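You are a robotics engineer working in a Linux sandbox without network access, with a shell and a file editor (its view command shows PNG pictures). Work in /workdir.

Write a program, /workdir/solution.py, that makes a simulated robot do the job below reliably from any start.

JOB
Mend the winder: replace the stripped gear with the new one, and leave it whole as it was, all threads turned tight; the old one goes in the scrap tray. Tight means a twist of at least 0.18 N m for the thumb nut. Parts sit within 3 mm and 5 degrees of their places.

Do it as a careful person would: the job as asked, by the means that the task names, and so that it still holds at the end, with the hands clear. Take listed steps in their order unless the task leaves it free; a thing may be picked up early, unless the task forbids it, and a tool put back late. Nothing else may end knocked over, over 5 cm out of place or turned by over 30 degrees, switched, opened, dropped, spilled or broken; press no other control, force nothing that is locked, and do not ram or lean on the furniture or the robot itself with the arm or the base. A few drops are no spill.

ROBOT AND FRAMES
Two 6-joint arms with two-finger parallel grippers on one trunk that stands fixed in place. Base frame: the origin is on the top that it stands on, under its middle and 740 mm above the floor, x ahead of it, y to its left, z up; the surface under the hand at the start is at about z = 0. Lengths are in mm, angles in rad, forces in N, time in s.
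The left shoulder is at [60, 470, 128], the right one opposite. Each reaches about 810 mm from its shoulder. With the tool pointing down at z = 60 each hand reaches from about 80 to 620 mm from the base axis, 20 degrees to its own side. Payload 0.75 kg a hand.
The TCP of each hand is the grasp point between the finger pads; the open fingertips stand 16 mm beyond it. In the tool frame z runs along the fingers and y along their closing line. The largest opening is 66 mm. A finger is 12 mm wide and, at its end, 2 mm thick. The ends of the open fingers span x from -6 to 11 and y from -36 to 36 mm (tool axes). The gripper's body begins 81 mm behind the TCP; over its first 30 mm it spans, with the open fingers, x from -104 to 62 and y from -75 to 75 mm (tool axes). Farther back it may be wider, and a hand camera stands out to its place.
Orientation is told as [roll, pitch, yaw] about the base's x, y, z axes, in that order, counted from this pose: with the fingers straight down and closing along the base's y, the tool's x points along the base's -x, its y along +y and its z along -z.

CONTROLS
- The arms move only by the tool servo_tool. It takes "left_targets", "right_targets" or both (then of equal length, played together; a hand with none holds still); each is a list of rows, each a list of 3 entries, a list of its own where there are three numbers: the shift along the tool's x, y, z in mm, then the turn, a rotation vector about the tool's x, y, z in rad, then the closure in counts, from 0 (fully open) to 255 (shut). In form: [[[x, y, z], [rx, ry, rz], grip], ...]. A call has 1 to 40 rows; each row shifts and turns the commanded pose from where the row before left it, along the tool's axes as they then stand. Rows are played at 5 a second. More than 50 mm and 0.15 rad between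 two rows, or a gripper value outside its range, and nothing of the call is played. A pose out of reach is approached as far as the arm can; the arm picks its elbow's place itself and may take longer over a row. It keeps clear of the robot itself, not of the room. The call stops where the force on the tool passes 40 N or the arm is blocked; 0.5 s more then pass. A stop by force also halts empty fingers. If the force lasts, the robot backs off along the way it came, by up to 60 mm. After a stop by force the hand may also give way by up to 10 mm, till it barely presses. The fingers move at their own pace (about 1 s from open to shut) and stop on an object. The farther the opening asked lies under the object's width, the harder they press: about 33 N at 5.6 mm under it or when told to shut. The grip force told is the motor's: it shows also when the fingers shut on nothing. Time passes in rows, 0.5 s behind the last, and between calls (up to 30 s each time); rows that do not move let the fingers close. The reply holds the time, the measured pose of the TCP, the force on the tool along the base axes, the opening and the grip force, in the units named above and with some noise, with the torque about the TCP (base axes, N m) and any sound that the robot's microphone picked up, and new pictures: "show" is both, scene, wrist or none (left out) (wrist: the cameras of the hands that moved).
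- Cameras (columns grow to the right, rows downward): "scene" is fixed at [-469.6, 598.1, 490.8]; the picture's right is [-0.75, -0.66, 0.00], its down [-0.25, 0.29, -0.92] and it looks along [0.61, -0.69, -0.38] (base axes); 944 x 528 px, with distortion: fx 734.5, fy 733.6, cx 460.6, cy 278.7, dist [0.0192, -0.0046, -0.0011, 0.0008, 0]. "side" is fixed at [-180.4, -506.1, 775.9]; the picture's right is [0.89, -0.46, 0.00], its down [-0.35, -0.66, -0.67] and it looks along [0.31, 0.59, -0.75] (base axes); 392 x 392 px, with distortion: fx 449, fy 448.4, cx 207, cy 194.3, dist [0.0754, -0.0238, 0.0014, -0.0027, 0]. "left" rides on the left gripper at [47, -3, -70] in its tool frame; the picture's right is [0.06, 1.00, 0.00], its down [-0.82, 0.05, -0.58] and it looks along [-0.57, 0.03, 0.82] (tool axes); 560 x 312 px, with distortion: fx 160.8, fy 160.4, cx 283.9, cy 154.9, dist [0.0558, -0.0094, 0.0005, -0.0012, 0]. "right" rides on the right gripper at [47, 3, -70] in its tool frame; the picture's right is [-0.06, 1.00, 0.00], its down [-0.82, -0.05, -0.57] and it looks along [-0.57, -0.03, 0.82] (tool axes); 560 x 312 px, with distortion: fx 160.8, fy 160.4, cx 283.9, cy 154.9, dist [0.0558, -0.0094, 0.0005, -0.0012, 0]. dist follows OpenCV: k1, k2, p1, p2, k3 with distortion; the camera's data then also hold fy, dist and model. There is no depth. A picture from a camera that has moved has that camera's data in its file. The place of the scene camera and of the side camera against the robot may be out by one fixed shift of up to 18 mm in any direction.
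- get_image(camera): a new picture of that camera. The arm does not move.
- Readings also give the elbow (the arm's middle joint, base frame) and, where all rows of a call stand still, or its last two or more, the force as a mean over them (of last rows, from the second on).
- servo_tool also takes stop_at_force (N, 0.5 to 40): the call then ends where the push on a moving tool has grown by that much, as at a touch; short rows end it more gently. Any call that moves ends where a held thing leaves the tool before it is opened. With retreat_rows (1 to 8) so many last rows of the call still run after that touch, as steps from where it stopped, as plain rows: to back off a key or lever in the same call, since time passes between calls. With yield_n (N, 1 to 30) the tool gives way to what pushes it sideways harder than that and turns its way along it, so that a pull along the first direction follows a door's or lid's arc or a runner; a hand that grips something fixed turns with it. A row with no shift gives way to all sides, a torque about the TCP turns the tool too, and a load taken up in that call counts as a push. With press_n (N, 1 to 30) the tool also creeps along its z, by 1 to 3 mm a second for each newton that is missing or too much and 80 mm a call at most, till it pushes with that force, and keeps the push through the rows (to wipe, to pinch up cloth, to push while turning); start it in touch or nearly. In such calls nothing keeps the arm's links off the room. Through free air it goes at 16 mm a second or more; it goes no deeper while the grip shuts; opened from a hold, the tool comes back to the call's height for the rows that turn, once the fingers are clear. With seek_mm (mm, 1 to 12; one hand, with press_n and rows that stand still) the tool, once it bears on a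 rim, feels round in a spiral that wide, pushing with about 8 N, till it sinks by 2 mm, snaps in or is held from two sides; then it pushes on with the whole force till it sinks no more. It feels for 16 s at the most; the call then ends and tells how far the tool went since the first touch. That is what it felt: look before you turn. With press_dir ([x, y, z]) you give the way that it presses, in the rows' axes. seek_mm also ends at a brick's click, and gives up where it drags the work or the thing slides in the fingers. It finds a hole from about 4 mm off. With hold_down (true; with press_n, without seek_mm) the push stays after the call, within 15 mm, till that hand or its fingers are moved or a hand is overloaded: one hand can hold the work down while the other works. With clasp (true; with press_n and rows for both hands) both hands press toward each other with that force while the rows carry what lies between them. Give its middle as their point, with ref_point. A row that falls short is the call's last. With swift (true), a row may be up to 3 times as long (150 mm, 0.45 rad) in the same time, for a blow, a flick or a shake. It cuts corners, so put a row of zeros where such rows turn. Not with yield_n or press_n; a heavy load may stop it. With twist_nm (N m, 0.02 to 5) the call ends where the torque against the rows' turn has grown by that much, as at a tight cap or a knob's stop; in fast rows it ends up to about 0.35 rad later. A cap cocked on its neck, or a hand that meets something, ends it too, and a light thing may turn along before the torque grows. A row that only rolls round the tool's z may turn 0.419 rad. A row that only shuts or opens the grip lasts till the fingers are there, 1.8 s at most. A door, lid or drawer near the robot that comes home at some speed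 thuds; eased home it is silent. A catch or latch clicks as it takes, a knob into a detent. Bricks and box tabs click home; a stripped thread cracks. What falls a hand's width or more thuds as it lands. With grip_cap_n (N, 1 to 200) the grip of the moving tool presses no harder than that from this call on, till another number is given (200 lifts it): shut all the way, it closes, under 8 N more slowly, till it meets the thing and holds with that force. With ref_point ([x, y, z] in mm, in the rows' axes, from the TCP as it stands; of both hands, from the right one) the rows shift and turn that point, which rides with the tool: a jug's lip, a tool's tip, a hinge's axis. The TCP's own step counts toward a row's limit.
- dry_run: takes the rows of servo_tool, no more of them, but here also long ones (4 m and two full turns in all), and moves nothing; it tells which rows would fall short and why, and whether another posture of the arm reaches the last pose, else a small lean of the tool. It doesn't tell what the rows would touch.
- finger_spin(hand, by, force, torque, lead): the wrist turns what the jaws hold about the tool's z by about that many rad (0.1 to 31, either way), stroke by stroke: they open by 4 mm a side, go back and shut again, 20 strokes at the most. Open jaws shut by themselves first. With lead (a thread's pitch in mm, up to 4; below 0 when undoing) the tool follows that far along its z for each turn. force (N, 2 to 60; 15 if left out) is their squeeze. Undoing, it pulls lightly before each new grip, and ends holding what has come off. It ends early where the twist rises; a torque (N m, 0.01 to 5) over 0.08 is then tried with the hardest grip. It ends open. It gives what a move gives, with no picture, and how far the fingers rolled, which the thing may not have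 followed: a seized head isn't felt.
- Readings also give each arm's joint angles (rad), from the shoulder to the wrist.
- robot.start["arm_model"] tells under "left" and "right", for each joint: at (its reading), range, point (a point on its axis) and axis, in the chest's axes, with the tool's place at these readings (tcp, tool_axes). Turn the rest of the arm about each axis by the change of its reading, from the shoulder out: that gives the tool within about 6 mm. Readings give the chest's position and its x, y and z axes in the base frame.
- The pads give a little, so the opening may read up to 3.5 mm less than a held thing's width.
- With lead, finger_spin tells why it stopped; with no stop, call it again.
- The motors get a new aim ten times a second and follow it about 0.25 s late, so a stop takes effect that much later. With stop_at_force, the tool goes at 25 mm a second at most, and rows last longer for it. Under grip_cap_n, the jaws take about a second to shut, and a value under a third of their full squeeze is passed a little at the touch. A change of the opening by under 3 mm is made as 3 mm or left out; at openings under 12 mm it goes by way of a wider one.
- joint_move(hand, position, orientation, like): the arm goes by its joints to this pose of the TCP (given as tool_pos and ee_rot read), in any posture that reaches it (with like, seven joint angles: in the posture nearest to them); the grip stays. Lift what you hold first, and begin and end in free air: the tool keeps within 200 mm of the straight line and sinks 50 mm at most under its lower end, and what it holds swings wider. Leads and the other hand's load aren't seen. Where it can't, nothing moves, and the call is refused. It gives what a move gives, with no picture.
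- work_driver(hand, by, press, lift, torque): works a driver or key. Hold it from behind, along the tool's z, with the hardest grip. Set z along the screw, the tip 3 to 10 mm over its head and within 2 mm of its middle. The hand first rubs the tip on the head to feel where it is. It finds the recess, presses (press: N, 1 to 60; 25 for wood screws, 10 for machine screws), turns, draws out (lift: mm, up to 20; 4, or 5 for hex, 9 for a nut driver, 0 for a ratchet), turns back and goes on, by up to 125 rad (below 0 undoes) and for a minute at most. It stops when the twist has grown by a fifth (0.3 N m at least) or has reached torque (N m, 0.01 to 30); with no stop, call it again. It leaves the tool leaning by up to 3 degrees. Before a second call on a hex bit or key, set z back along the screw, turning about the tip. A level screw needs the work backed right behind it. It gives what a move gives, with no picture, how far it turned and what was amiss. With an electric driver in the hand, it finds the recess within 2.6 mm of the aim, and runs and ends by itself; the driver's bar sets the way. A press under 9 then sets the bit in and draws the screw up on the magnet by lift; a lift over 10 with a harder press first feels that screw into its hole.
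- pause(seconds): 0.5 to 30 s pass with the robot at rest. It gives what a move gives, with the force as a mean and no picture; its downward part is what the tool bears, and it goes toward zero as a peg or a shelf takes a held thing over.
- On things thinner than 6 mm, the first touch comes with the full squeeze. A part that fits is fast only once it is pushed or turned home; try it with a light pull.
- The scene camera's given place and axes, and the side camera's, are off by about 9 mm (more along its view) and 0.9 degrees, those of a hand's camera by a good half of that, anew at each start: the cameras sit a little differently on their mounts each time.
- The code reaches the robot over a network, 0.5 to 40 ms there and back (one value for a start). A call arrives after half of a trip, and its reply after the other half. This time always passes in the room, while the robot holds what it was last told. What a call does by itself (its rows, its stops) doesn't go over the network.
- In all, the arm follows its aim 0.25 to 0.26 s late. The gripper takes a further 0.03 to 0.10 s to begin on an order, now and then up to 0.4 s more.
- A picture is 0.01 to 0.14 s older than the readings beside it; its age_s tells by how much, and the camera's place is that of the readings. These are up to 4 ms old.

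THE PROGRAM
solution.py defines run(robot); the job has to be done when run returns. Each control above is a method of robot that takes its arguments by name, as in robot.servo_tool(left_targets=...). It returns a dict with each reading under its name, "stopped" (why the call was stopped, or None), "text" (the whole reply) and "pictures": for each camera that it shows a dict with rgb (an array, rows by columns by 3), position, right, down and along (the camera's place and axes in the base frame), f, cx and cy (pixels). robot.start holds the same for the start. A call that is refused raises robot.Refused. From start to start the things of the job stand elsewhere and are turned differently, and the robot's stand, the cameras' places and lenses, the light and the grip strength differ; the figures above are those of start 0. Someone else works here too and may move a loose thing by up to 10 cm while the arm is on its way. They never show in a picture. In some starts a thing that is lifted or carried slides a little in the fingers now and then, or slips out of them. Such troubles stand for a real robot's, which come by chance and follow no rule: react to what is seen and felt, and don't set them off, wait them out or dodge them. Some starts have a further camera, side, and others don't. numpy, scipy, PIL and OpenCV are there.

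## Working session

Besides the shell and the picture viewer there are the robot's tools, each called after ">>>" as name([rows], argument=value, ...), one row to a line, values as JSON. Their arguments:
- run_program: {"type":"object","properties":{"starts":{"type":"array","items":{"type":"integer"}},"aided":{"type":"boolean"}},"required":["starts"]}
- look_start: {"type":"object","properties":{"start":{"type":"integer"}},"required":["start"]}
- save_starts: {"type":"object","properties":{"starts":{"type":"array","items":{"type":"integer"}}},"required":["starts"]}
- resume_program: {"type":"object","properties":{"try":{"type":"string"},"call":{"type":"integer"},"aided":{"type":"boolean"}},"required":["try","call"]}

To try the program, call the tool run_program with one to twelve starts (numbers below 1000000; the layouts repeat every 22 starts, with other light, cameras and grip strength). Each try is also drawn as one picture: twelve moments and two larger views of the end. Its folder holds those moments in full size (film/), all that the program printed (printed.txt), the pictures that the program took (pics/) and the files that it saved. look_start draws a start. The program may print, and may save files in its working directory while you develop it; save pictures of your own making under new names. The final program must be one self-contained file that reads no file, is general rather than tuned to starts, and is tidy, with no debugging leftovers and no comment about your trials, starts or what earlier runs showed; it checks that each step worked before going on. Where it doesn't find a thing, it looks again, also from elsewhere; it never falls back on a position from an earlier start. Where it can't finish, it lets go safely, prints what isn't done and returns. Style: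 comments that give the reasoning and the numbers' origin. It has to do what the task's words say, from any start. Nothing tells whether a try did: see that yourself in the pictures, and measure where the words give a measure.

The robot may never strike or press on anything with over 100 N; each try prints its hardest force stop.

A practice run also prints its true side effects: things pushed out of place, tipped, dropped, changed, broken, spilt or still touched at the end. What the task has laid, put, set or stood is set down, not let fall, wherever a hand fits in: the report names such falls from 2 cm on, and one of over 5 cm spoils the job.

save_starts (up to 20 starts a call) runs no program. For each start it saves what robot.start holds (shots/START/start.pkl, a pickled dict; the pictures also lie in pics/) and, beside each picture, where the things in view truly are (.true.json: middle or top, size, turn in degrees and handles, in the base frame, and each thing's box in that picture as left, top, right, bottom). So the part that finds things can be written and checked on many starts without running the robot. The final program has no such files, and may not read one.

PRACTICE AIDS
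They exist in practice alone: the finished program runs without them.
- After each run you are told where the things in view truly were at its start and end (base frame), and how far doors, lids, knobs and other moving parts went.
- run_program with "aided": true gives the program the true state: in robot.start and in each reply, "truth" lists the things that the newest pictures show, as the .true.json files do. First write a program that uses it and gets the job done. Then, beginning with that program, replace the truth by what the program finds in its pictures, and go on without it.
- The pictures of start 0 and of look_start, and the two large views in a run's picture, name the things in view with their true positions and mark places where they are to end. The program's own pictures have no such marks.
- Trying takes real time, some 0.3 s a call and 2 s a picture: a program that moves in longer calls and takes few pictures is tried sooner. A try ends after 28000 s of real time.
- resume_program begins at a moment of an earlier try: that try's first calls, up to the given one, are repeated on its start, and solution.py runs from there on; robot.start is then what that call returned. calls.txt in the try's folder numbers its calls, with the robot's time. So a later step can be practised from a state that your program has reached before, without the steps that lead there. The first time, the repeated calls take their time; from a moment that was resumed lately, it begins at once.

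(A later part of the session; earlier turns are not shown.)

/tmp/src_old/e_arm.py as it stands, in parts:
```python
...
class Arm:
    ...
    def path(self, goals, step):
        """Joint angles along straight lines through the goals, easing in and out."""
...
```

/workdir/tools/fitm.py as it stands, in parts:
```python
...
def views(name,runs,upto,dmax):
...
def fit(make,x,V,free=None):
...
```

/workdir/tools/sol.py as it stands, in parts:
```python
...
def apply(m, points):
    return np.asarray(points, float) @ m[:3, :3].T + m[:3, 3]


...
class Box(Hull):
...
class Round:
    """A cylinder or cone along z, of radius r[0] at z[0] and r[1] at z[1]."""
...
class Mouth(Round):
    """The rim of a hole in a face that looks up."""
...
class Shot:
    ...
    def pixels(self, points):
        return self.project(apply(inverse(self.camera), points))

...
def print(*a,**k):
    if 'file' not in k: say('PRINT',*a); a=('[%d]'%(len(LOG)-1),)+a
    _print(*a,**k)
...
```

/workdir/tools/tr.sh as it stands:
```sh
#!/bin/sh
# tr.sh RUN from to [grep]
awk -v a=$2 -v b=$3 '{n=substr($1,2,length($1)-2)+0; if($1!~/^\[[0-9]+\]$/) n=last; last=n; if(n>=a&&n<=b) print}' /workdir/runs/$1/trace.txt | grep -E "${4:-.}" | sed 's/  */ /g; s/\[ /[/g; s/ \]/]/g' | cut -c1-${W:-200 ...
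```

View /tmp/a.png

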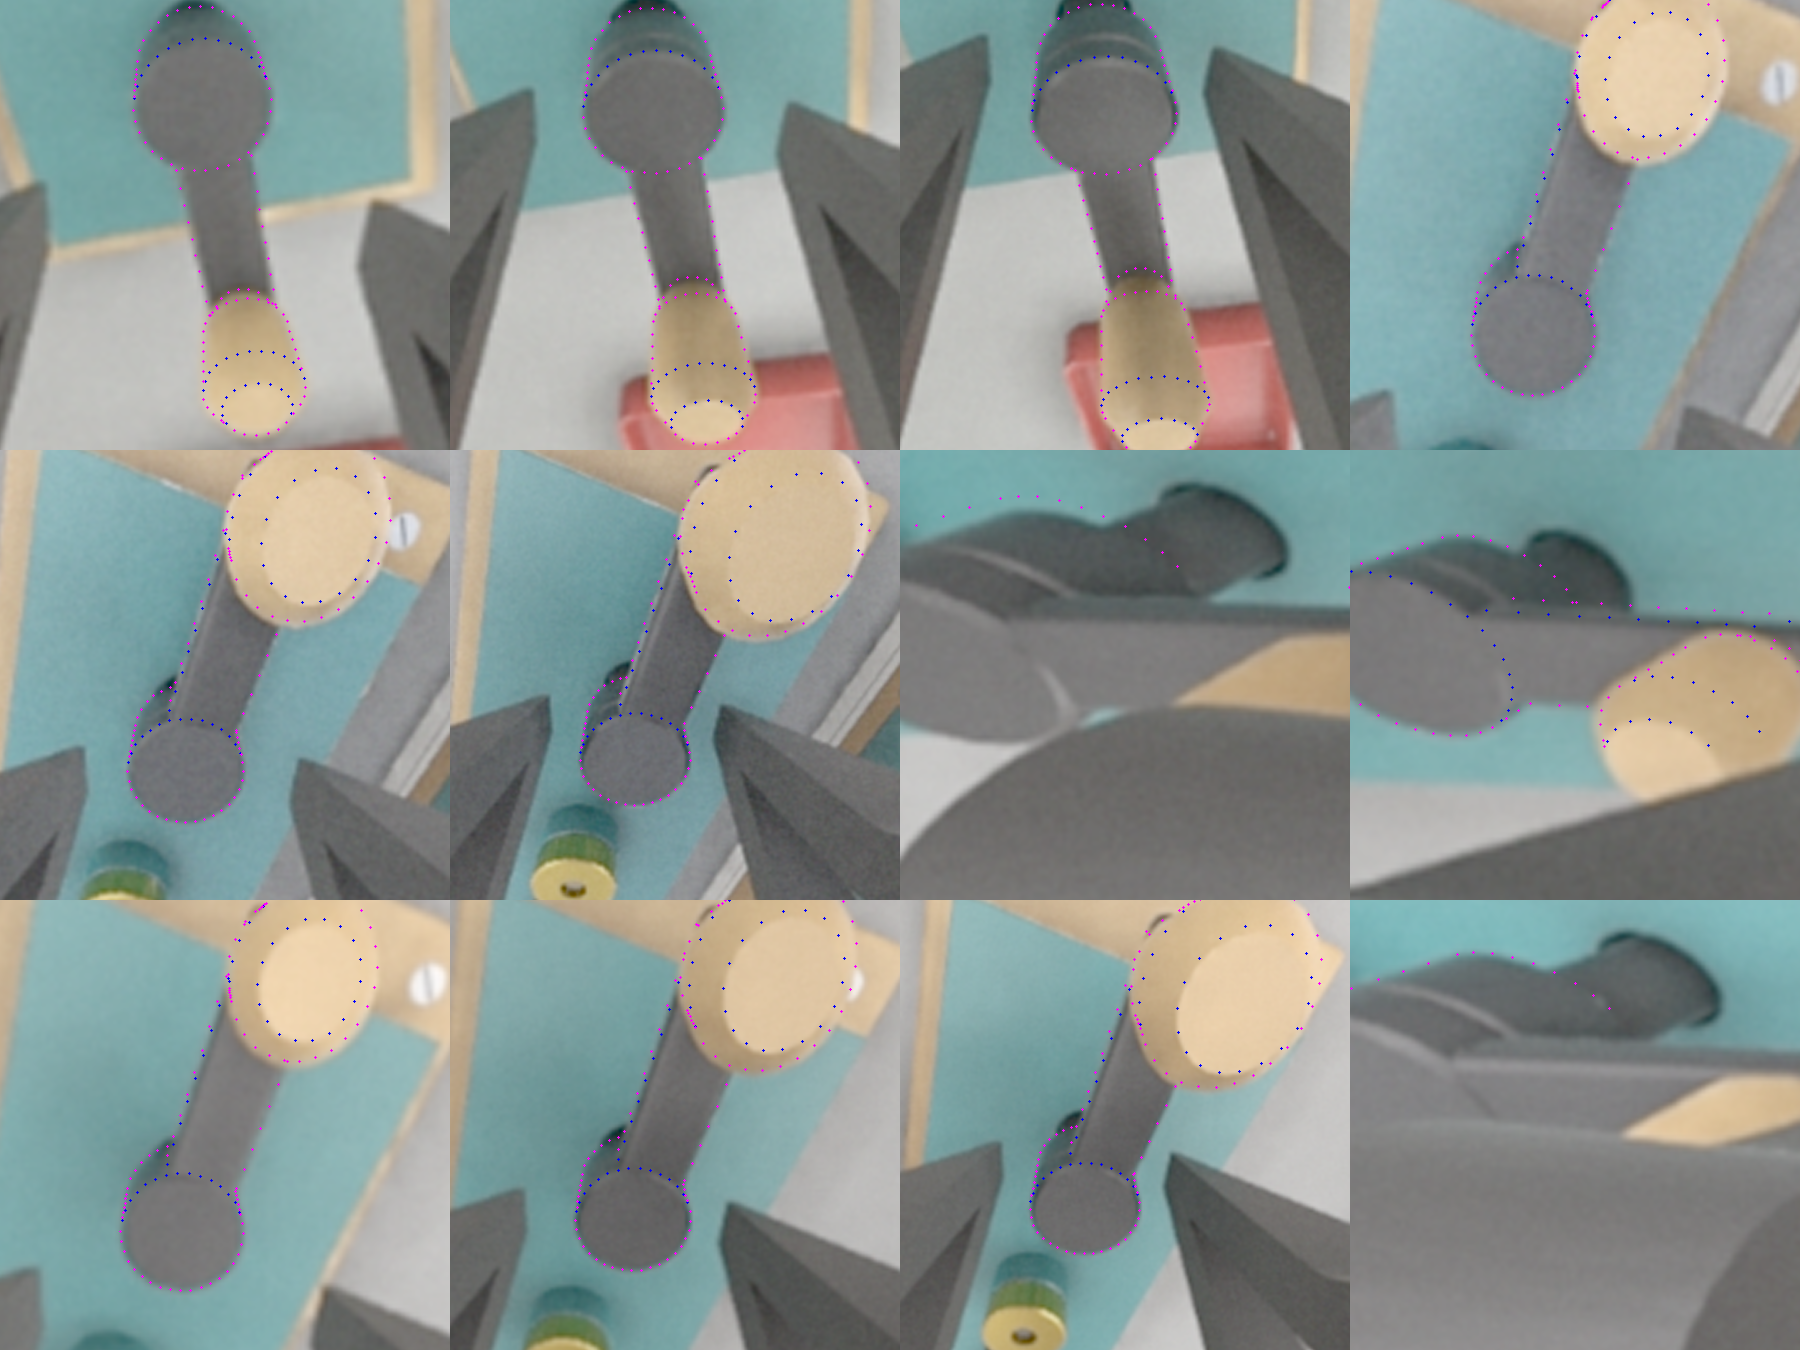

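```bash
cd /workdir/tools; cat > /tmp/f3.py <<'E'
import sys; sys.path.insert(0,'/workdir/tools')
from fitm import *
R=['018_start5','018_start10','018_start0','018_start13']
V=[v for v in views('crank',R,60,160) if abs(v[0].pixels(apply(v[1],(0,20,20)))[0]-280)<150]
def make(x):
    y,r0,r1,r2,r3,z1,z2,z3,hr,hz,aw,a0,ae=x
    return [Round(hr,(0,hz)),Box((-aw,aw),(0,ae),(a0,hz)),Round((r0,r1),(hz,z1),at=(0,y),rims=(True,False)),Round((r1,r2),(z1,z2),at=(0,y)),Round((r2,r3),(z2,z3),at=(0,y),rims=(False,True))]
fit(make,[45.1,6,8.3,9.1,6.1,25,42.3,47.4,11.8,19.2,6.6,13.5,51],V)
print('cone'); V=views('yarn cone',R,60,170); print(len(V))
def make(x):
    r0,r1,r2,z1,z2,fr,f0,f1,hr=x
    return [Round((r0,r1),(f1,z1),rims=(True,False)),Round((r1,r2),(z1,z2)),Round(fr,(f0,f1)),Round(hr,(0,f0))]
fit(make,[18,15,13,78.2,81,27.1,13,15.3,13.3],V)
print('nut'); V=views('thumb nut',R,90,130); print(len(V))
fit(lambda x:[Round(x[0],(x[3],x[1])),Mouth(x[2],x[1])],[13.2,11.8,3.4,0],V)
E
python3 /tmp/f3.py; cd ..; tools/tr.sh 018_start0 20 30; tools/tr.sh 018_start0 158 170| grep -v find;  tools/tr.sh 018_start5 159 163; tools/tr.sh 018_start10 138 141
```

```text
2 0.812 [45.1  5.   8.3  9.1  6.1 23.  43.3 47.4 11.8 19.2  6.6 12.5 51. ]
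1.2 0.781 [45.1  5.   8.3  9.6  6.1 23.  41.8 47.4 11.8 19.2  6.6 13.  51. ]
0.7 0.722 [45.1  5.   8.3  9.6  6.1 23.  41.8 47.4 11.8 19.2  6.6 13.3 51. ]
0.6 0.716 [44.95  5.    8.45  9.6   5.95 23.45 41.95 47.55 11.8  19.05  6.6  13.3  51.15]
cone
8
2 0.72 [18.  15.  13.  77.2 81.  27.1 12.  15.3 13.3]
1.2 0.676 [18.  15.5 13.  77.2 81.  27.1 12.  15.3 13.3]
0.7 0.652 [18.  15.2 13.  77.5 81.3 27.1 12.3 15.3 13.3]
0.6 0.638 [18.   15.2  13.15 77.35 81.15 27.1  12.3  15.3  13.3 ]
nut
16
2 0.9 [13.2 11.8  4.4  0. ]
1.2 0.833 [13.2 11.8  4.4  0.5]
0.7 0.789 [13.2 11.8  4.1  0.5]
0.6 0.774 [13.05 11.8   4.1   0.05]
[20] settle 0.3 hand [1.9 -45. 127.8] yaw -0.00 w 52.0 F [2.7 -14.6 4.3] Tz 0.01
[21] fingers 0 gf 33.5 hand [2.6 -44.8 127.7] yaw -0.00 w 30.8 F [-0.3 1.5 0.8] Tz 0.00
[22] move 1 miss [0.2 -0.1 -13.7] hand [2.8 -44.9 141.9] yaw -0.00 w 30.8 F [-4.6 22.8 -18.9] Tz 0.02 load [0.1 -43.7 72.3]
[22] fix l True 0.78/455 hand [3.1 -45. 142.2] yaw -0.00 moved [0.3 -0.1 0.3] 0.0deg
[22] grasp yarn cone 0.69 in hand [3.5 -1. 69.5] lean [-0.2 1.2] w 30.8 load [-0.1 -44.5 72.7] yaw -0.0 tilt 0.1 | TRUE [0. -45. 113.] yaw 0 tilt 0 z [72.0, 153.0]
[23] move 1 miss [0.1 -0.5 -13.2] hand [3.1 -45.5 142.4] yaw -0.00 w 30.8 F [-4.5 25.3 -18.7] Tz -0.01 load [-0.2 -44. 72.8]
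[23] fix l True 0.79/451 hand [3.1 -45.5 142.4] yaw -0.00 moved [-0. -0. -0.] 0.0deg
[23] grasp yarn cone 0.75 in hand [3.4 -1.7 69.7] lean [-0.1 1.9] w 30.8 load [-0.1 -44.7 72.7] yaw -0.1 tilt 0.2 | TRUE [0. -45. 113.] yaw 0 tilt 0 z [72.0, 153.0]
[24] move 1 miss [0.1 -0.7 -13.5] hand [3.2 -46.2 142.2] yaw -0.00 w 30.8 F [-3.7 26.2 -18.5] Tz 0.01 load [-0.2 -44.5 72.6]
[24] fix l True 0.79/451 hand [3.3 -46. 142.4] yaw -0.00 moved [0.1 0.2 0.1] 0.0deg
[24] grasp yarn cone 0.71 in hand [3.3 -2.3 69.8] lean [-0. 2.5] w 30.8 load [-0.1 -44.8 72.5] yaw -0.1 tilt 0.3 | TRUE [0. -45. 113.] yaw 0 tilt 0 z [72.0, 153.0]
[24] PRINT While taking the yarn cone off: the yarn cone does not come off.
[25] move 1 miss [-0. -0.7 -12.9] hand [3.3 -46.7 142.9] yaw -0.00 w 30.8 F [-3.7 26.2 -19.] Tz -0.02 load [-0.1 -44.8 73.1]
[27] fix l True 0.78/454 hand [3.4 -46.9 141.6] yaw -0.00 moved [-0.2 0.1 -0.] 0.1deg
[27] grasp yarn cone 0.74 in hand [3.3 -2.6 70.] lean [0. 2.8] w 30.8 load [0. -45.1 71.6] yaw -0.0 tilt 0.8 | TRUE [0. -46. 111.] yaw 0 tilt 1 z [70.0, 152.0]
[27] spot cover [-136.4 188.5 0.] yaw 180.0 tilt 0.0
[27] spot yarn cone [-6.5 177.3 0.] yaw -0.0 tilt 0.0
[28] > heard: pop
[28] move 3 miss [1.1 2.4 0.9] hand [-2.1 178.8 86.9] yaw -0.00 w 31.1 F [0.5 -0.5 6.5] Tz -0.01 load [-5.4 179.3 16.9]
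[28] fix l True 0.47/190 hand [-2.8 178.6 86.6] yaw -0.00 moved [-0.7 -0.2 -0.4] 0.2deg
[28] grasp yarn cone 0.75 in hand [2.9 -4.6 70.5] lean [0.3 4.8] w 31.1 load [-5.7 177.4 15.9] yaw -0.2 tilt 2.1 | TRUE [-7. 179. 57.] yaw 0 tilt 2 z [15.0, 98.0]
[29] move 1 miss [-0.2 0.1 0.4] hand [-3.3 176.1 75.] yaw -0.00 w 31.1 F [-1.6 10.9 0.2] Tz 0.01 load [-6.6 177.2 4.4]
[30] move 1 miss [0. 0.1 2.1] hand [-3.1 176.1 70.7] yaw 0.00 w 31.1 F [-0.8 0.6 14.7] Tz -0.03 load [-6.5 177.2 0.1]
[158] > the right tool went since the first touch: [0.5, -0.4, -5.1]
[158] > stopped in row 3 (right hand): it sank and bears again, or is held from two sides; the commanded pose is now the measured one
[159] move 1 miss [0.3 -0.7 10.8] hand [0.3 0.5 83.6] yaw 1.51 w 19.3 F [-2.6 -25.5 -1.3] Tz 0.01 load [0.3 -0.5 54.8]
[160] > the right tool went since the first touch: [-0.2, -0.3, -20.2]
[160] > stopped in row 3 (right hand): it sank and bears again, or is held from two sides; the commanded pose is now the measured one
[161] move 1 miss [-0. -1. 2.4] hand [-0. 0.3 57.2] yaw 1.51 w 19.3 F [2. 11.4 -0.7] Tz 0.01 load [-0.1 -1.1 28.4]
[162] move 1 miss [0.2 -1.1 8.6] hand [0.2 0.2 53.4] yaw 1.52 w 19.3 F [0.7 -1.4 6.3] Tz -0.02 load [0.2 -1. 24.6]
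[163] > the right tool went since the first touch: [-0.4, -0.5, -0.5]
[164] fix r True 0.63/166 hand [-0.6 0.5 45.5] yaw 1.50 moved [-0.4 0.8 -0.6] 0.1deg
[164] grasp new gear 0.74 in hand [1.9 -0.2 27.7] lean [-1.1 0.4] w 19.3 load [-0.1 -0.6 17.8] yaw 63.3 tilt 1.5 | TRUE [0. 0. 29.] yaw -116 tilt 1 z [18.0, 40.0]
[165] roll 0.15 True hand [-0.8 0.5 45.5] yaw 1.64 w 19.3 F [5.8 -28.8 16.9] Tz -0.05 load [-0.1 -0.5 17.7]
[167] fingers 38 gf 2.4 hand [-10.6 7.2 45.6] yaw 1.63 w 39.1 F [4.6 -0.4 1.8] Tz 0.05
[168] move 1 miss [-0.5 0.4 -11.6] hand [-13. 3.1 88.8] yaw 1.61 w 39.8 F [11. 3.2 -13.1] Tz 0.22
[168] fix r True 0.75/184 hand [-13.2 3.2 89.1] yaw 1.61 moved [-0.2 0.1 0.3] 0.1deg
[168] track new gear False 0.35/135 [0.1 -0.1 16.] yaw 63.2 tilt 0.2 | TRUE [-1. 0. 67.] yaw -66 tilt 6 z [53.0, 80.0]
[168] track new gear True 0.79/151 [-0.3 -0.2 54.9] yaw 60.4 tilt 3.4 | TRUE [-1. 0. 67.] yaw -66 tilt 6 z [53.0, 80.0]
[169] PRINT While fitting the new gear: the new gear does not sit right.
[170] fingers 52 gf 0.0 hand [-13. 2.1 85.8] yaw 1.61 w 51.5 F [-0.9 0.5 4.4] Tz 0.01
[159] ===== fitting the cover t=357
[160] move 1 miss [-1.4 -2.4 2.7] hand [-138.1 95.6 104.6] yaw -1.83 w 42.2 F [3.1 -12.3 0.4] Tz -0.02
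[160] fix l True 0.83/159 hand [-138. 96.1 104.3] yaw -1.83 moved [0.1 0.5 -0.3] 0.1deg
[160] find cover [('0.97', [-137.0, 99.0, 0.0], 0), ('0.97', [-138.0, 70.0, 0.0], 0), ('0.97', [-137.0, 101.0, 0.0], 0)]
[160] track cover True 0.46/205 [-136.3 100.3 0.6] yaw -179.9 tilt 0.3 | TRUE [-135. 85. 21.] yaw 0 tilt 0 z [0.0, 43.0]
[161] move 1 miss [0.2 -1.6 0.7] hand [-136.5 96.5 65.7] yaw -1.83 w 42.2 F [0. -1.1 7.2] Tz 0.09
[161] fix l True 0.96/90 hand [-136.7 96. 65.7] yaw -1.83 moved [-0.2 -0.5 -0.] 0.0deg
[161] find cover [('0.97', [-138.0, 69.0, 0.0], 0), ('0.96', [-137.0, 98.0, 0.0], 0), ('0.95', [-139.0, 98.0, 0.0], 0)]
[161] track cover True 0.88/192 [-136.1 70.2 0.5] yaw 0.2 tilt 0.1 | TRUE [-135. 85. 21.] yaw 0 tilt 0 z [0.0, 43.0]
[161] PRINT While fitting the cover: the cover has moved.
[162] fingers 52 gf 0.0 hand [-136.9 96.5 64.6] yaw -1.83 w 52.2 F [-1.5 0.3 4.7] Tz 0.05
[163] move 1 miss [-0.3 -1.4 3.9] hand [-137.2 95.1 123.4] yaw -1.83 w 52.2 F [1.3 -0.8 -9.1] Tz -0.01
[139] move 3 miss [1.3 -0.9 1.9] hand [-151.2 17.7 104.4] yaw 2.88 w 42.6 F [-1.4 -0.4 4.6] Tz -0.01
[139] fix l False 0.00/0 hand [-151.2 17.8 104.2] yaw 2.88 moved [0. 0.1 -0.2] 0.1deg
[139] find cover [('0.96', [-150.0, 17.0, 0.0], 0), ('0.96', [-181.0, 20.0, 0.0], 0), ('0.94', [-152.0, 19.0, 0.0], 0)]
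[139] track cover True 0.94/204 [-151.3 18.4 1.3] yaw 90.2 tilt 0.3 | TRUE [-166. 18. 21.] yaw 90 tilt 0 z [0.0, 43.0]
[140] move 1 miss [0.4 -1.6 1.8] hand [-152.5 17.1 67.5] yaw 2.89 w 42.6 F [1. -1.7 5.] Tz 0.00
[140] fix l False 0.00/0 hand [-152.5 17.1 67.5] yaw 2.89 moved [0. 0. -0.] 0.0deg
[140] find cover [('0.94', [-181.0, 21.0, 0.0], 0), ('0.94', [-152.0, 20.0, 0.0], 0), ('0.93', [-152.0, 22.0, 0.0], 0)]
[140] track cover True 0.46/190 [-181.9 18.5 0.9] yaw -90.0 tilt 0.1 | TRUE [-166. 18. 21.] yaw 90 tilt 0 z [0.0, 43.0]
[140] PRINT While fitting the cover: the cover has moved.
[141] fingers 52 gf 0.0 hand [-152.4 17.3 66.3] yaw 2.89 w 51.7 F [0.6 2.3 3.1] Tz -0.03
```

```bash
cd /workdir; tools/tr.sh 018_start0 133 159| grep -v find | cut -c1-190; for r in 018_start5 018_start10; do a=$(grep "===== fitting the new" runs/$r/trace.txt | sed 's/\[\([0-9]*\)\].*/\1/'); tools/tr.sh $r $((a+6)) $((a+27)) "move|>|TRUE|settle" | grep -v "fix" | cut -c1-170; done
```

```text
[133] move 1 miss [-0. -0.2 -0.7] hand [-2.8 292.2 30.8] yaw -0.01 w 19.8 F [-2.6 2.3 3.4] Tz -0.03 load [-6.1 291.3 5.6]
[134] move 1 miss [0.2 -0.8 4.8] hand [-2.5 291.6 30.3] yaw -0.01 w 19.8 F [-3.6 7.4 35.9] Tz -0.01 load [-5.7 290.7 5.1]
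[136] fingers 38 gf 0.1 hand [-2.6 292.2 30.7] yaw -0.01 w 37.7 F [0.7 -1. -7.2] Tz 0.04
[137] move 1 miss [1.5 2.2 4.] hand [-1.4 296.4 89.6] yaw -0.00 w 37.7 F [-0.1 -3.9 -10.9] Tz 0.03
[137] fix l False 0.84/24 hand [-1.3 296.3 89.7] yaw -0.00 moved [0.1 -0. 0.] 0.0deg
[137] track stripped gear True 1.00/47 [-5.5 291. 1.3] yaw -72.2 tilt 0.1 | TRUE [-6. 291. 15.] yaw -71 tilt 0 z [4.0, 26.0]
[137] ===== fitting the new gear t=312
[138] move 1 miss [5.4 -0.4 0.8] hand [171.9 465.5 320.8] yaw -0.01 w 37.7 F [-9.2 -0.5 -10.3] Tz 0.03
[139] move 1 miss [0.7 2.1 1.6] hand [-86.5 -240.6 85.2] yaw 0.09 w 38.0 F [2.5 -10.7 -0.5] Tz 0.04
[139] fix r True 0.92/38 hand [-84.1 -241.2 84.6] yaw 0.09 moved [2.4 -0.6 -0.6] 0.3deg
[139] track new gear True 0.97/133 [-142.7 -232.5 -2.2] yaw -11.7 tilt 0.3 | TRUE [-141. -233. 11.] yaw 169 tilt 0 z [0.0, 22.0]
[140] move 1 miss [1. -0.5 -0.8] hand [-139.5 -232.4 80.5] yaw 0.06 w 38.0 F [4. -10. -0.2] Tz 0.04
[140] fix r False 0.00/0 hand [-139.5 -232.4 80.5] yaw 0.06 moved [0. 0. 0.] 0.0deg
[140] track new gear True 0.91/166 [-179.7 -224.3 -1.7] yaw -12.3 tilt 0.5 | TRUE [-173. -227. 11.] yaw 168 tilt 0 z [0.0, 22.0]
[141] move 1 miss [-0.8 0.1 -1.7] hand [-178.3 -223.4 80.1] yaw 0.05 w 38.0 F [4.4 -10. -2.4] Tz 0.08
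[141] fix r False 0.00/0 hand [-178.3 -223.4 80.1] yaw 0.05 moved [0. 0. 0.] 0.0deg
[141] track new gear True 0.92/169 [-179.8 -223.5 -1.2] yaw -12.4 tilt 0.5 | TRUE [-173. -227. 11.] yaw 168 tilt 0 z [0.0, 22.0]
[142] move 1 miss [-0.1 -1.8 -0.2] hand [-177.7 -224.9 45.] yaw 0.04 w 38.0 F [-2.1 1.2 6.4] Tz 0.00
[142] fix r False 0.00/0 hand [-177.7 -224.9 45.] yaw 0.04 moved [0. 0. 0.] 0.0deg
[142] track new gear True 0.82/158 [-179.6 -223.2 -1.3] yaw -12.4 tilt 0.4 | TRUE [-173. -227. 11.] yaw 168 tilt 0 z [0.0, 22.0]
[143] settle 0.6 hand [-176.6 -222.7 44.7] yaw 0.04 w 38.0 F [-1.1 0.5 -1.7] Tz 0.05
[144] move 1 miss [1.3 -0.8 -0.] hand [-176.2 -223.7 27.2] yaw 0.04 w 38.0 F [0.3 2.4 6.3] Tz -0.04
[144] fix r False 0.00/0 hand [-176.2 -223.7 27.2] yaw 0.04 moved [0. 0. 0.] 0.0deg
[144] track new gear True 0.84/140 [-178.8 -223. -1.6] yaw -12.4 tilt 0.3 | TRUE [-173. -227. 11.] yaw 168 tilt 0 z [0.0, 22.0]
[146] settle 0.3 hand [-176.6 -223. 27.] yaw 0.05 w 38.0 F [2.4 -4.4 0.1] Tz 0.03
[147] fingers 0 gf 32.8 hand [-177.3 -222.3 27.] yaw 0.04 w 20.0 F [1. -0.3 -0.8] Tz -0.03
[148] move 1 miss [-1.2 0.8 2.4] hand [-178.5 -221.5 45.4] yaw 0.04 w 20.0 F [-0.1 0.2 -10.6] Tz -0.01 load [-180. -221.4 16.8]
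[148] fix r False 0.00/0 hand [-178.5 -221.5 45.4] yaw 0.04 moved [0. 0. 0.] 0.0deg
[148] grasp new gear 0.88 in hand [1.2 -0.3 28.9] lean [-0.1 0.4] w 20.0 load [-179.8 -221.6 16.5] yaw -12.6 tilt 0.3 | TRUE [-174. -226. 30.] yaw 168 tilt 0 z [19.0, 41.0]
[149] move 2 miss [0.2 -1.2 -2.9] hand [0.2 -0.1 112.1] yaw 1.52 w 20.0 F [-2.2 -18.6 -2.9] Tz 0.01 load [0.2 -1.4 83.1]
[149] fix r True 0.71/136 hand [-1.2 -1.6 112.3] yaw 1.52 moved [-1.3 -1.5 0.2] 0.2deg
[149] grasp new gear 0.92 in hand [1.1 -0.3 29.] lean [0.2 0.5] w 20.0 load [-1.1 -2.8 83.3] yaw 72.3 tilt 0.1 | TRUE [-1. -1. 94.] yaw -108 tilt 0 z [83.0, 105.0]
[150] move 1 miss [-1.5 -0.8 -3.1] hand [-1.5 0.3 97.9] yaw 1.52 w 20.0 F [0.5 3.2 5.7] Tz -0.01 load [-1.6 -0.9 68.9]
[150] fix r True 0.77/138 hand [-1.5 0.4 97.8] yaw 1.52 moved [0. 0. -0.1] 0.1deg
[150] grasp new gear 0.90 in hand [1.1 -0.3 28.8] lean [0.4 0.5] w 20.0 load [-1.6 -0.9 68.9] yaw 72.1 tilt 0.1 | TRUE [-1. 1. 79.] yaw -108 tilt 0 z [68.0, 90.0]
[154] settle 0.9 hand [0.1 1.4 101.1] yaw 1.52 w 20.0 F [1. 5.8 -0.5] Tz 0.01 load [0.2 0.5 72.2]
[155] move 1 miss [0.4 0.6 6.] hand [0.4 1.9 96.8] yaw 1.52 w 20.0 F [0.7 4.3 13.8] Tz -0.02 load [0.4 1. 67.9]
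[156] > the right tool went since the first touch: [-0.4, -3.0, -9.3]
[156] > stopped in row 3 (right hand): it sank and bears again, or is held from two sides; the commanded pose is now the measured one
[157] move 1 miss [-0.1 -1.2 9.7] hand [-0.1 0.1 91.5] yaw 1.52 w 19.3 F [-2.8 -26.4 -1.1] Tz 0.02 load [-0.1 -0.9 62.7]
[158] > the right tool went since the first touch: [0.5, -0.4, -5.1]
[158] > stopped in row 3 (right hand): it sank and bears again, or is held from two sides; the commanded pose is now the measured one
[159] move 1 miss [0.3 -0.7 10.8] hand [0.3 0.5 83.6] yaw 1.51 w 19.3 F [-2.6 -25.5 -1.3] Tz 0.01 load [0.3 -0.5 54.8]
[138] move 1 miss [0.9 0.6 -1.6] hand [-112.7 -139.7 26.8] yaw -1.82 w 37.6 F [0. -4.9 5.7] Tz 0.02
[138] track new gear True 0.85/138 [-113.4 -138.3 -0.] yaw 1.2 tilt 0.0 | TRUE [-113. -138. 11.] yaw 19 tilt 0 z [0.0, 22.0]
[141] settle 0.5 hand [-113.9 -140.6 28.2] yaw -1.81 w 37.6 F [-0.4 13.7 -2.2] Tz 0.02
[143] move 1 miss [-0. 0.3 -6.2] hand [-113.5 -140.6 38.3] yaw -1.81 w 20.4 F [-0.3 -0.6 -8.6] Tz 0.00 load [-112.9 -137.9 9.8]
[143] grasp new gear 0.95 in hand [1.9 0. 28.6] lean [0.1 0.1] w 20.4 load [-113. -138.3 9.7] yaw 1.5 tilt 0.6 | TRUE [-112. -138. 21.] yaw 19 tilt 1 z [10.0, 32.0]
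[144] move 3 miss [1.4 -1.4 0.8] hand [1.9 0.5 115.3] yaw 1.30 w 20.4 F [0.1 -2.4 6.1] Tz -0.06 load [1.4 -1.5 86.8]
[144] grasp new gear 0.89 in hand [1.9 0. 28.4] lean [0.5 -0.] w 20.4 load [0.7 -1.6 87.4] yaw 179.7 tilt 0.1 | TRUE [1. -2. 98.] yaw -162 tilt 0 z [87.0, 109.0]
[145] move 1 miss [0.7 -0.2 1.2] hand [1.3 1.8 101.6] yaw 1.32 w 20.4 F [0.8 -3. 6.2] Tz -0.03 load [0.7 -0.4 73.2]
[145] grasp new gear 0.87 in hand [1.9 0. 28.3] lean [0.5 -0.1] w 20.4 load [1. -0.4 73.3] yaw -179.7 tilt 0.3 | TRUE [1. 0. 84.] yaw -162 tilt 1 z [73.0, 95.0]
[148] settle 0.7 hand [1.1 2.1 100.7] yaw 1.31 w 20.4 F [-1.4 1.3 -3.] Tz -0.01 load [0.4 -0. 72.4]
[149] move 1 miss [0.1 0.6 -1.1] hand [0.7 2.7 89.1] yaw 1.31 w 20.4 F [2.4 -2.2 4.8] Tz 0.04 load [0.1 0.8 60.8]
[150] move 1 miss [0. 0.3 0.1] hand [0.6 2.4 81.4] yaw 1.31 w 20.4 F [-0.1 -2.1 5.3] Tz 0.05 load [-0.1 0.3 53.1]
[151] move 1 miss [0. 0.1 -0.5] hand [0.6 2.2 71.7] yaw 1.31 w 20.4 F [-0.1 -2. 5.9] Tz 0.07 load [0. 0.1 43.4]
[152] move 1 miss [-0. -0.4 -1.7] hand [0.5 1.7 61.6] yaw 1.31 w 20.4 F [0.6 -2.7 4.8] Tz 0.02 load [-0.1 -0.4 33.3]
[153] move 1 miss [0.3 0.4 0.3] hand [0.8 2.5 54.6] yaw 1.32 w 20.4 F [1.6 -2.5 6.4] Tz 0.00 load [0.4 0.4 26.3]
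[154] move 1 miss [0.1 -0.2 2.2] hand [0.6 1.9 46.5] yaw 1.31 w 20.4 F [0.8 -2.4 13.3] Tz 0.07 load [-0. -0.2 18.2]
[155] grasp new gear 0.81 in hand [2. 0. 28.1] lean [0.9 -0.1] w 20.4 load [0.1 -0.4 18.] yaw 179.4 tilt 0.3 | TRUE [0. 0. 29.] yaw -163 tilt 0 z [18.0, 40.0]
[158] move 1 miss [1.4 -0.2 0.6] hand [2.5 2. 101.9] yaw 1.31 w 38.2 F [0.6 0.3 -8.1] Tz -0.06
[158] track new gear True 0.95/142 [0.1 -0.3 17.6] yaw 179.5 tilt 0.5 | TRUE [0. 0. 29.] yaw -163 tilt 0 z [18.0, 40.0]
[124] move 1 miss [-0.2 -0.7 0.3] hand [-150.7 99.9 44.9] yaw 0.69 w 19.8 F [0.4 -1.6 -9.2] Tz -0.02 load [-152.8 98. 16.4]
[124] grasp new gear 0.91 in hand [2.8 -0. 27.9] lean [-0.3 0.2] w 19.8 load [-152.8 98.1 17.] yaw -5.0 tilt 0.3 | TRUE [-153. 99. 27.] yaw -167 tilt 0 z [16.0, 38.0]
[125] move 2 miss [0.6 0.1 -3.5] hand [1.1 2.8 110.4] yaw 1.41 w 19.8 F [-5.5 11.4 -3.3] Tz 0.02 load [0.6 0.2 82.5]
[125] grasp new gear 0.83 in hand [2.6 0. 28.2] lean [-0.1 0.2] w 19.8 load [0.4 0.1 82.5] yaw 36.3 tilt 0.3 | TRUE [0. 0. 93.] yaw -126 tilt 0 z [83.0, 104.0]
[126] move 1 miss [-0.6 -0.3 -0.4] hand [-0.1 2.2 99.8] yaw 1.40 w 19.8 F [1.2 -0.6 4.7] Tz 0.02 load [-0.6 -0.3 71.6]
[126] grasp new gear 0.85 in hand [2.4 0. 28.4] lean [0.1 0.2] w 19.8 load [-0.4 -0.1 71.4] yaw 36.0 tilt 0.2 | TRUE [0. 0. 83.] yaw -126 tilt 0 z [72.0, 93.0]
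[126] settle 0.7 hand [0.1 2.3 99.8] yaw 1.40 w 19.8 F [1.2 -0.6 4.7] Tz 0.02 load [-0.4 -0.1 71.4]
[127] move 1 miss [-0.7 0.2 0.5] hand [-0.2 2.6 90.9] yaw 1.40 w 19.8 F [0.2 -1.4 5.1] Tz -0.01 load [-0.7 0.2 62.5]
[128] move 1 miss [-0.5 -0.2 0.5] hand [0. 2.3 81.8] yaw 1.40 w 19.8 F [0.1 -1.4 5.5] Tz -0.01 load [-0.5 -0.1 53.5]
[129] move 1 miss [-0.1 -0.4 0.7] hand [0.4 2.1 73.1] yaw 1.41 w 19.8 F [0.3 -1.5 5.7] Tz -0.01 load [-0. -0.3 44.7]
[130] move 1 miss [0. -0.5 0.3] hand [0.6 1.9 63.7] yaw 1.41 w 19.8 F [1. -1. 6.] Tz 0.00 load [0.1 -0.5 35.3]
[131] move 1 miss [-0.4 -0.1 -0.5] hand [0.1 2.4 53.9] yaw 1.41 w 19.8 F [1.6 -3.8 5.1] Tz -0.05 load [-0.3 -0.1 25.5]
[132] move 1 miss [-0.6 -0.1 1.3] hand [-0.1 2.3 45.7] yaw 1.41 w 19.8 F [1.7 -1.6 11.4] Tz -0.01 load [-0.5 -0.1 17.3]
[133] grasp new gear 0.79 in hand [2.4 -0.1 28.3] lean [0.4 0.2] w 19.8 load [0.1 0.4 17.6] yaw 36.4 tilt 0.5 | TRUE [0. 0. 29.] yaw -125 tilt 0 z [18.0, 40.0]
[136] move 1 miss [0.2 1.7 -4.4] hand [0.4 4.3 96.7] yaw 1.41 w 37.6 F [0.5 -0.4 -7.5] Tz -0.02
[136] track new gear True 0.93/143 [-0. -0.1 18.7] yaw 36.7 tilt 0.2 | TRUE [0. 0. 29.] yaw -125 tilt 0 z [18.0, 40.0]
[139] move 3 miss [1.3 -0.9 1.9] hand [-151.2 17.7 104.4] yaw 2.88 w 42.6 F [-1.4 -0.4 4.6] Tz -0.01
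[139] track cover True 0.94/204 [-151.3 18.4 1.3] yaw 90.2 tilt 0.3 | TRUE [-166. 18. 21.] yaw 90 tilt 0 z [0.0, 43.0]
[140] move 1 miss [0.4 -1.6 1.8] hand [-152.5 17.1 67.5] yaw 2.89 w 42.6 F [1. -1.7 5.] Tz 0.00
[140] track cover True 0.46/190 [-181.9 18.5 0.9] yaw -90.0 tilt 0.1 | TRUE [-166. 18. 21.] yaw 90 tilt 0 z [0.0, 43.0]
[140] PRINT While fitting the cover: the cover has moved.
[142] move 1 miss [-0.5 -1.1 0.6] hand [-153. 16.2 121.8] yaw 2.89 w 51.7 F [0.7 -0.5 -7.6] Tz 0.00
[145] move 3 miss [0.6 -0.4 -0.1] hand [-179.3 17.8 102.3] yaw -0.26 w 42.6 F [0.5 -1.2 5.6] Tz -0.09
[145] track cover True 0.94/201 [-151.4 18.5 1.1] yaw 90.1 tilt 0.1 | TRUE [-166. 18. 21.] yaw 90 tilt 0 z [0.0, 43.0]
```

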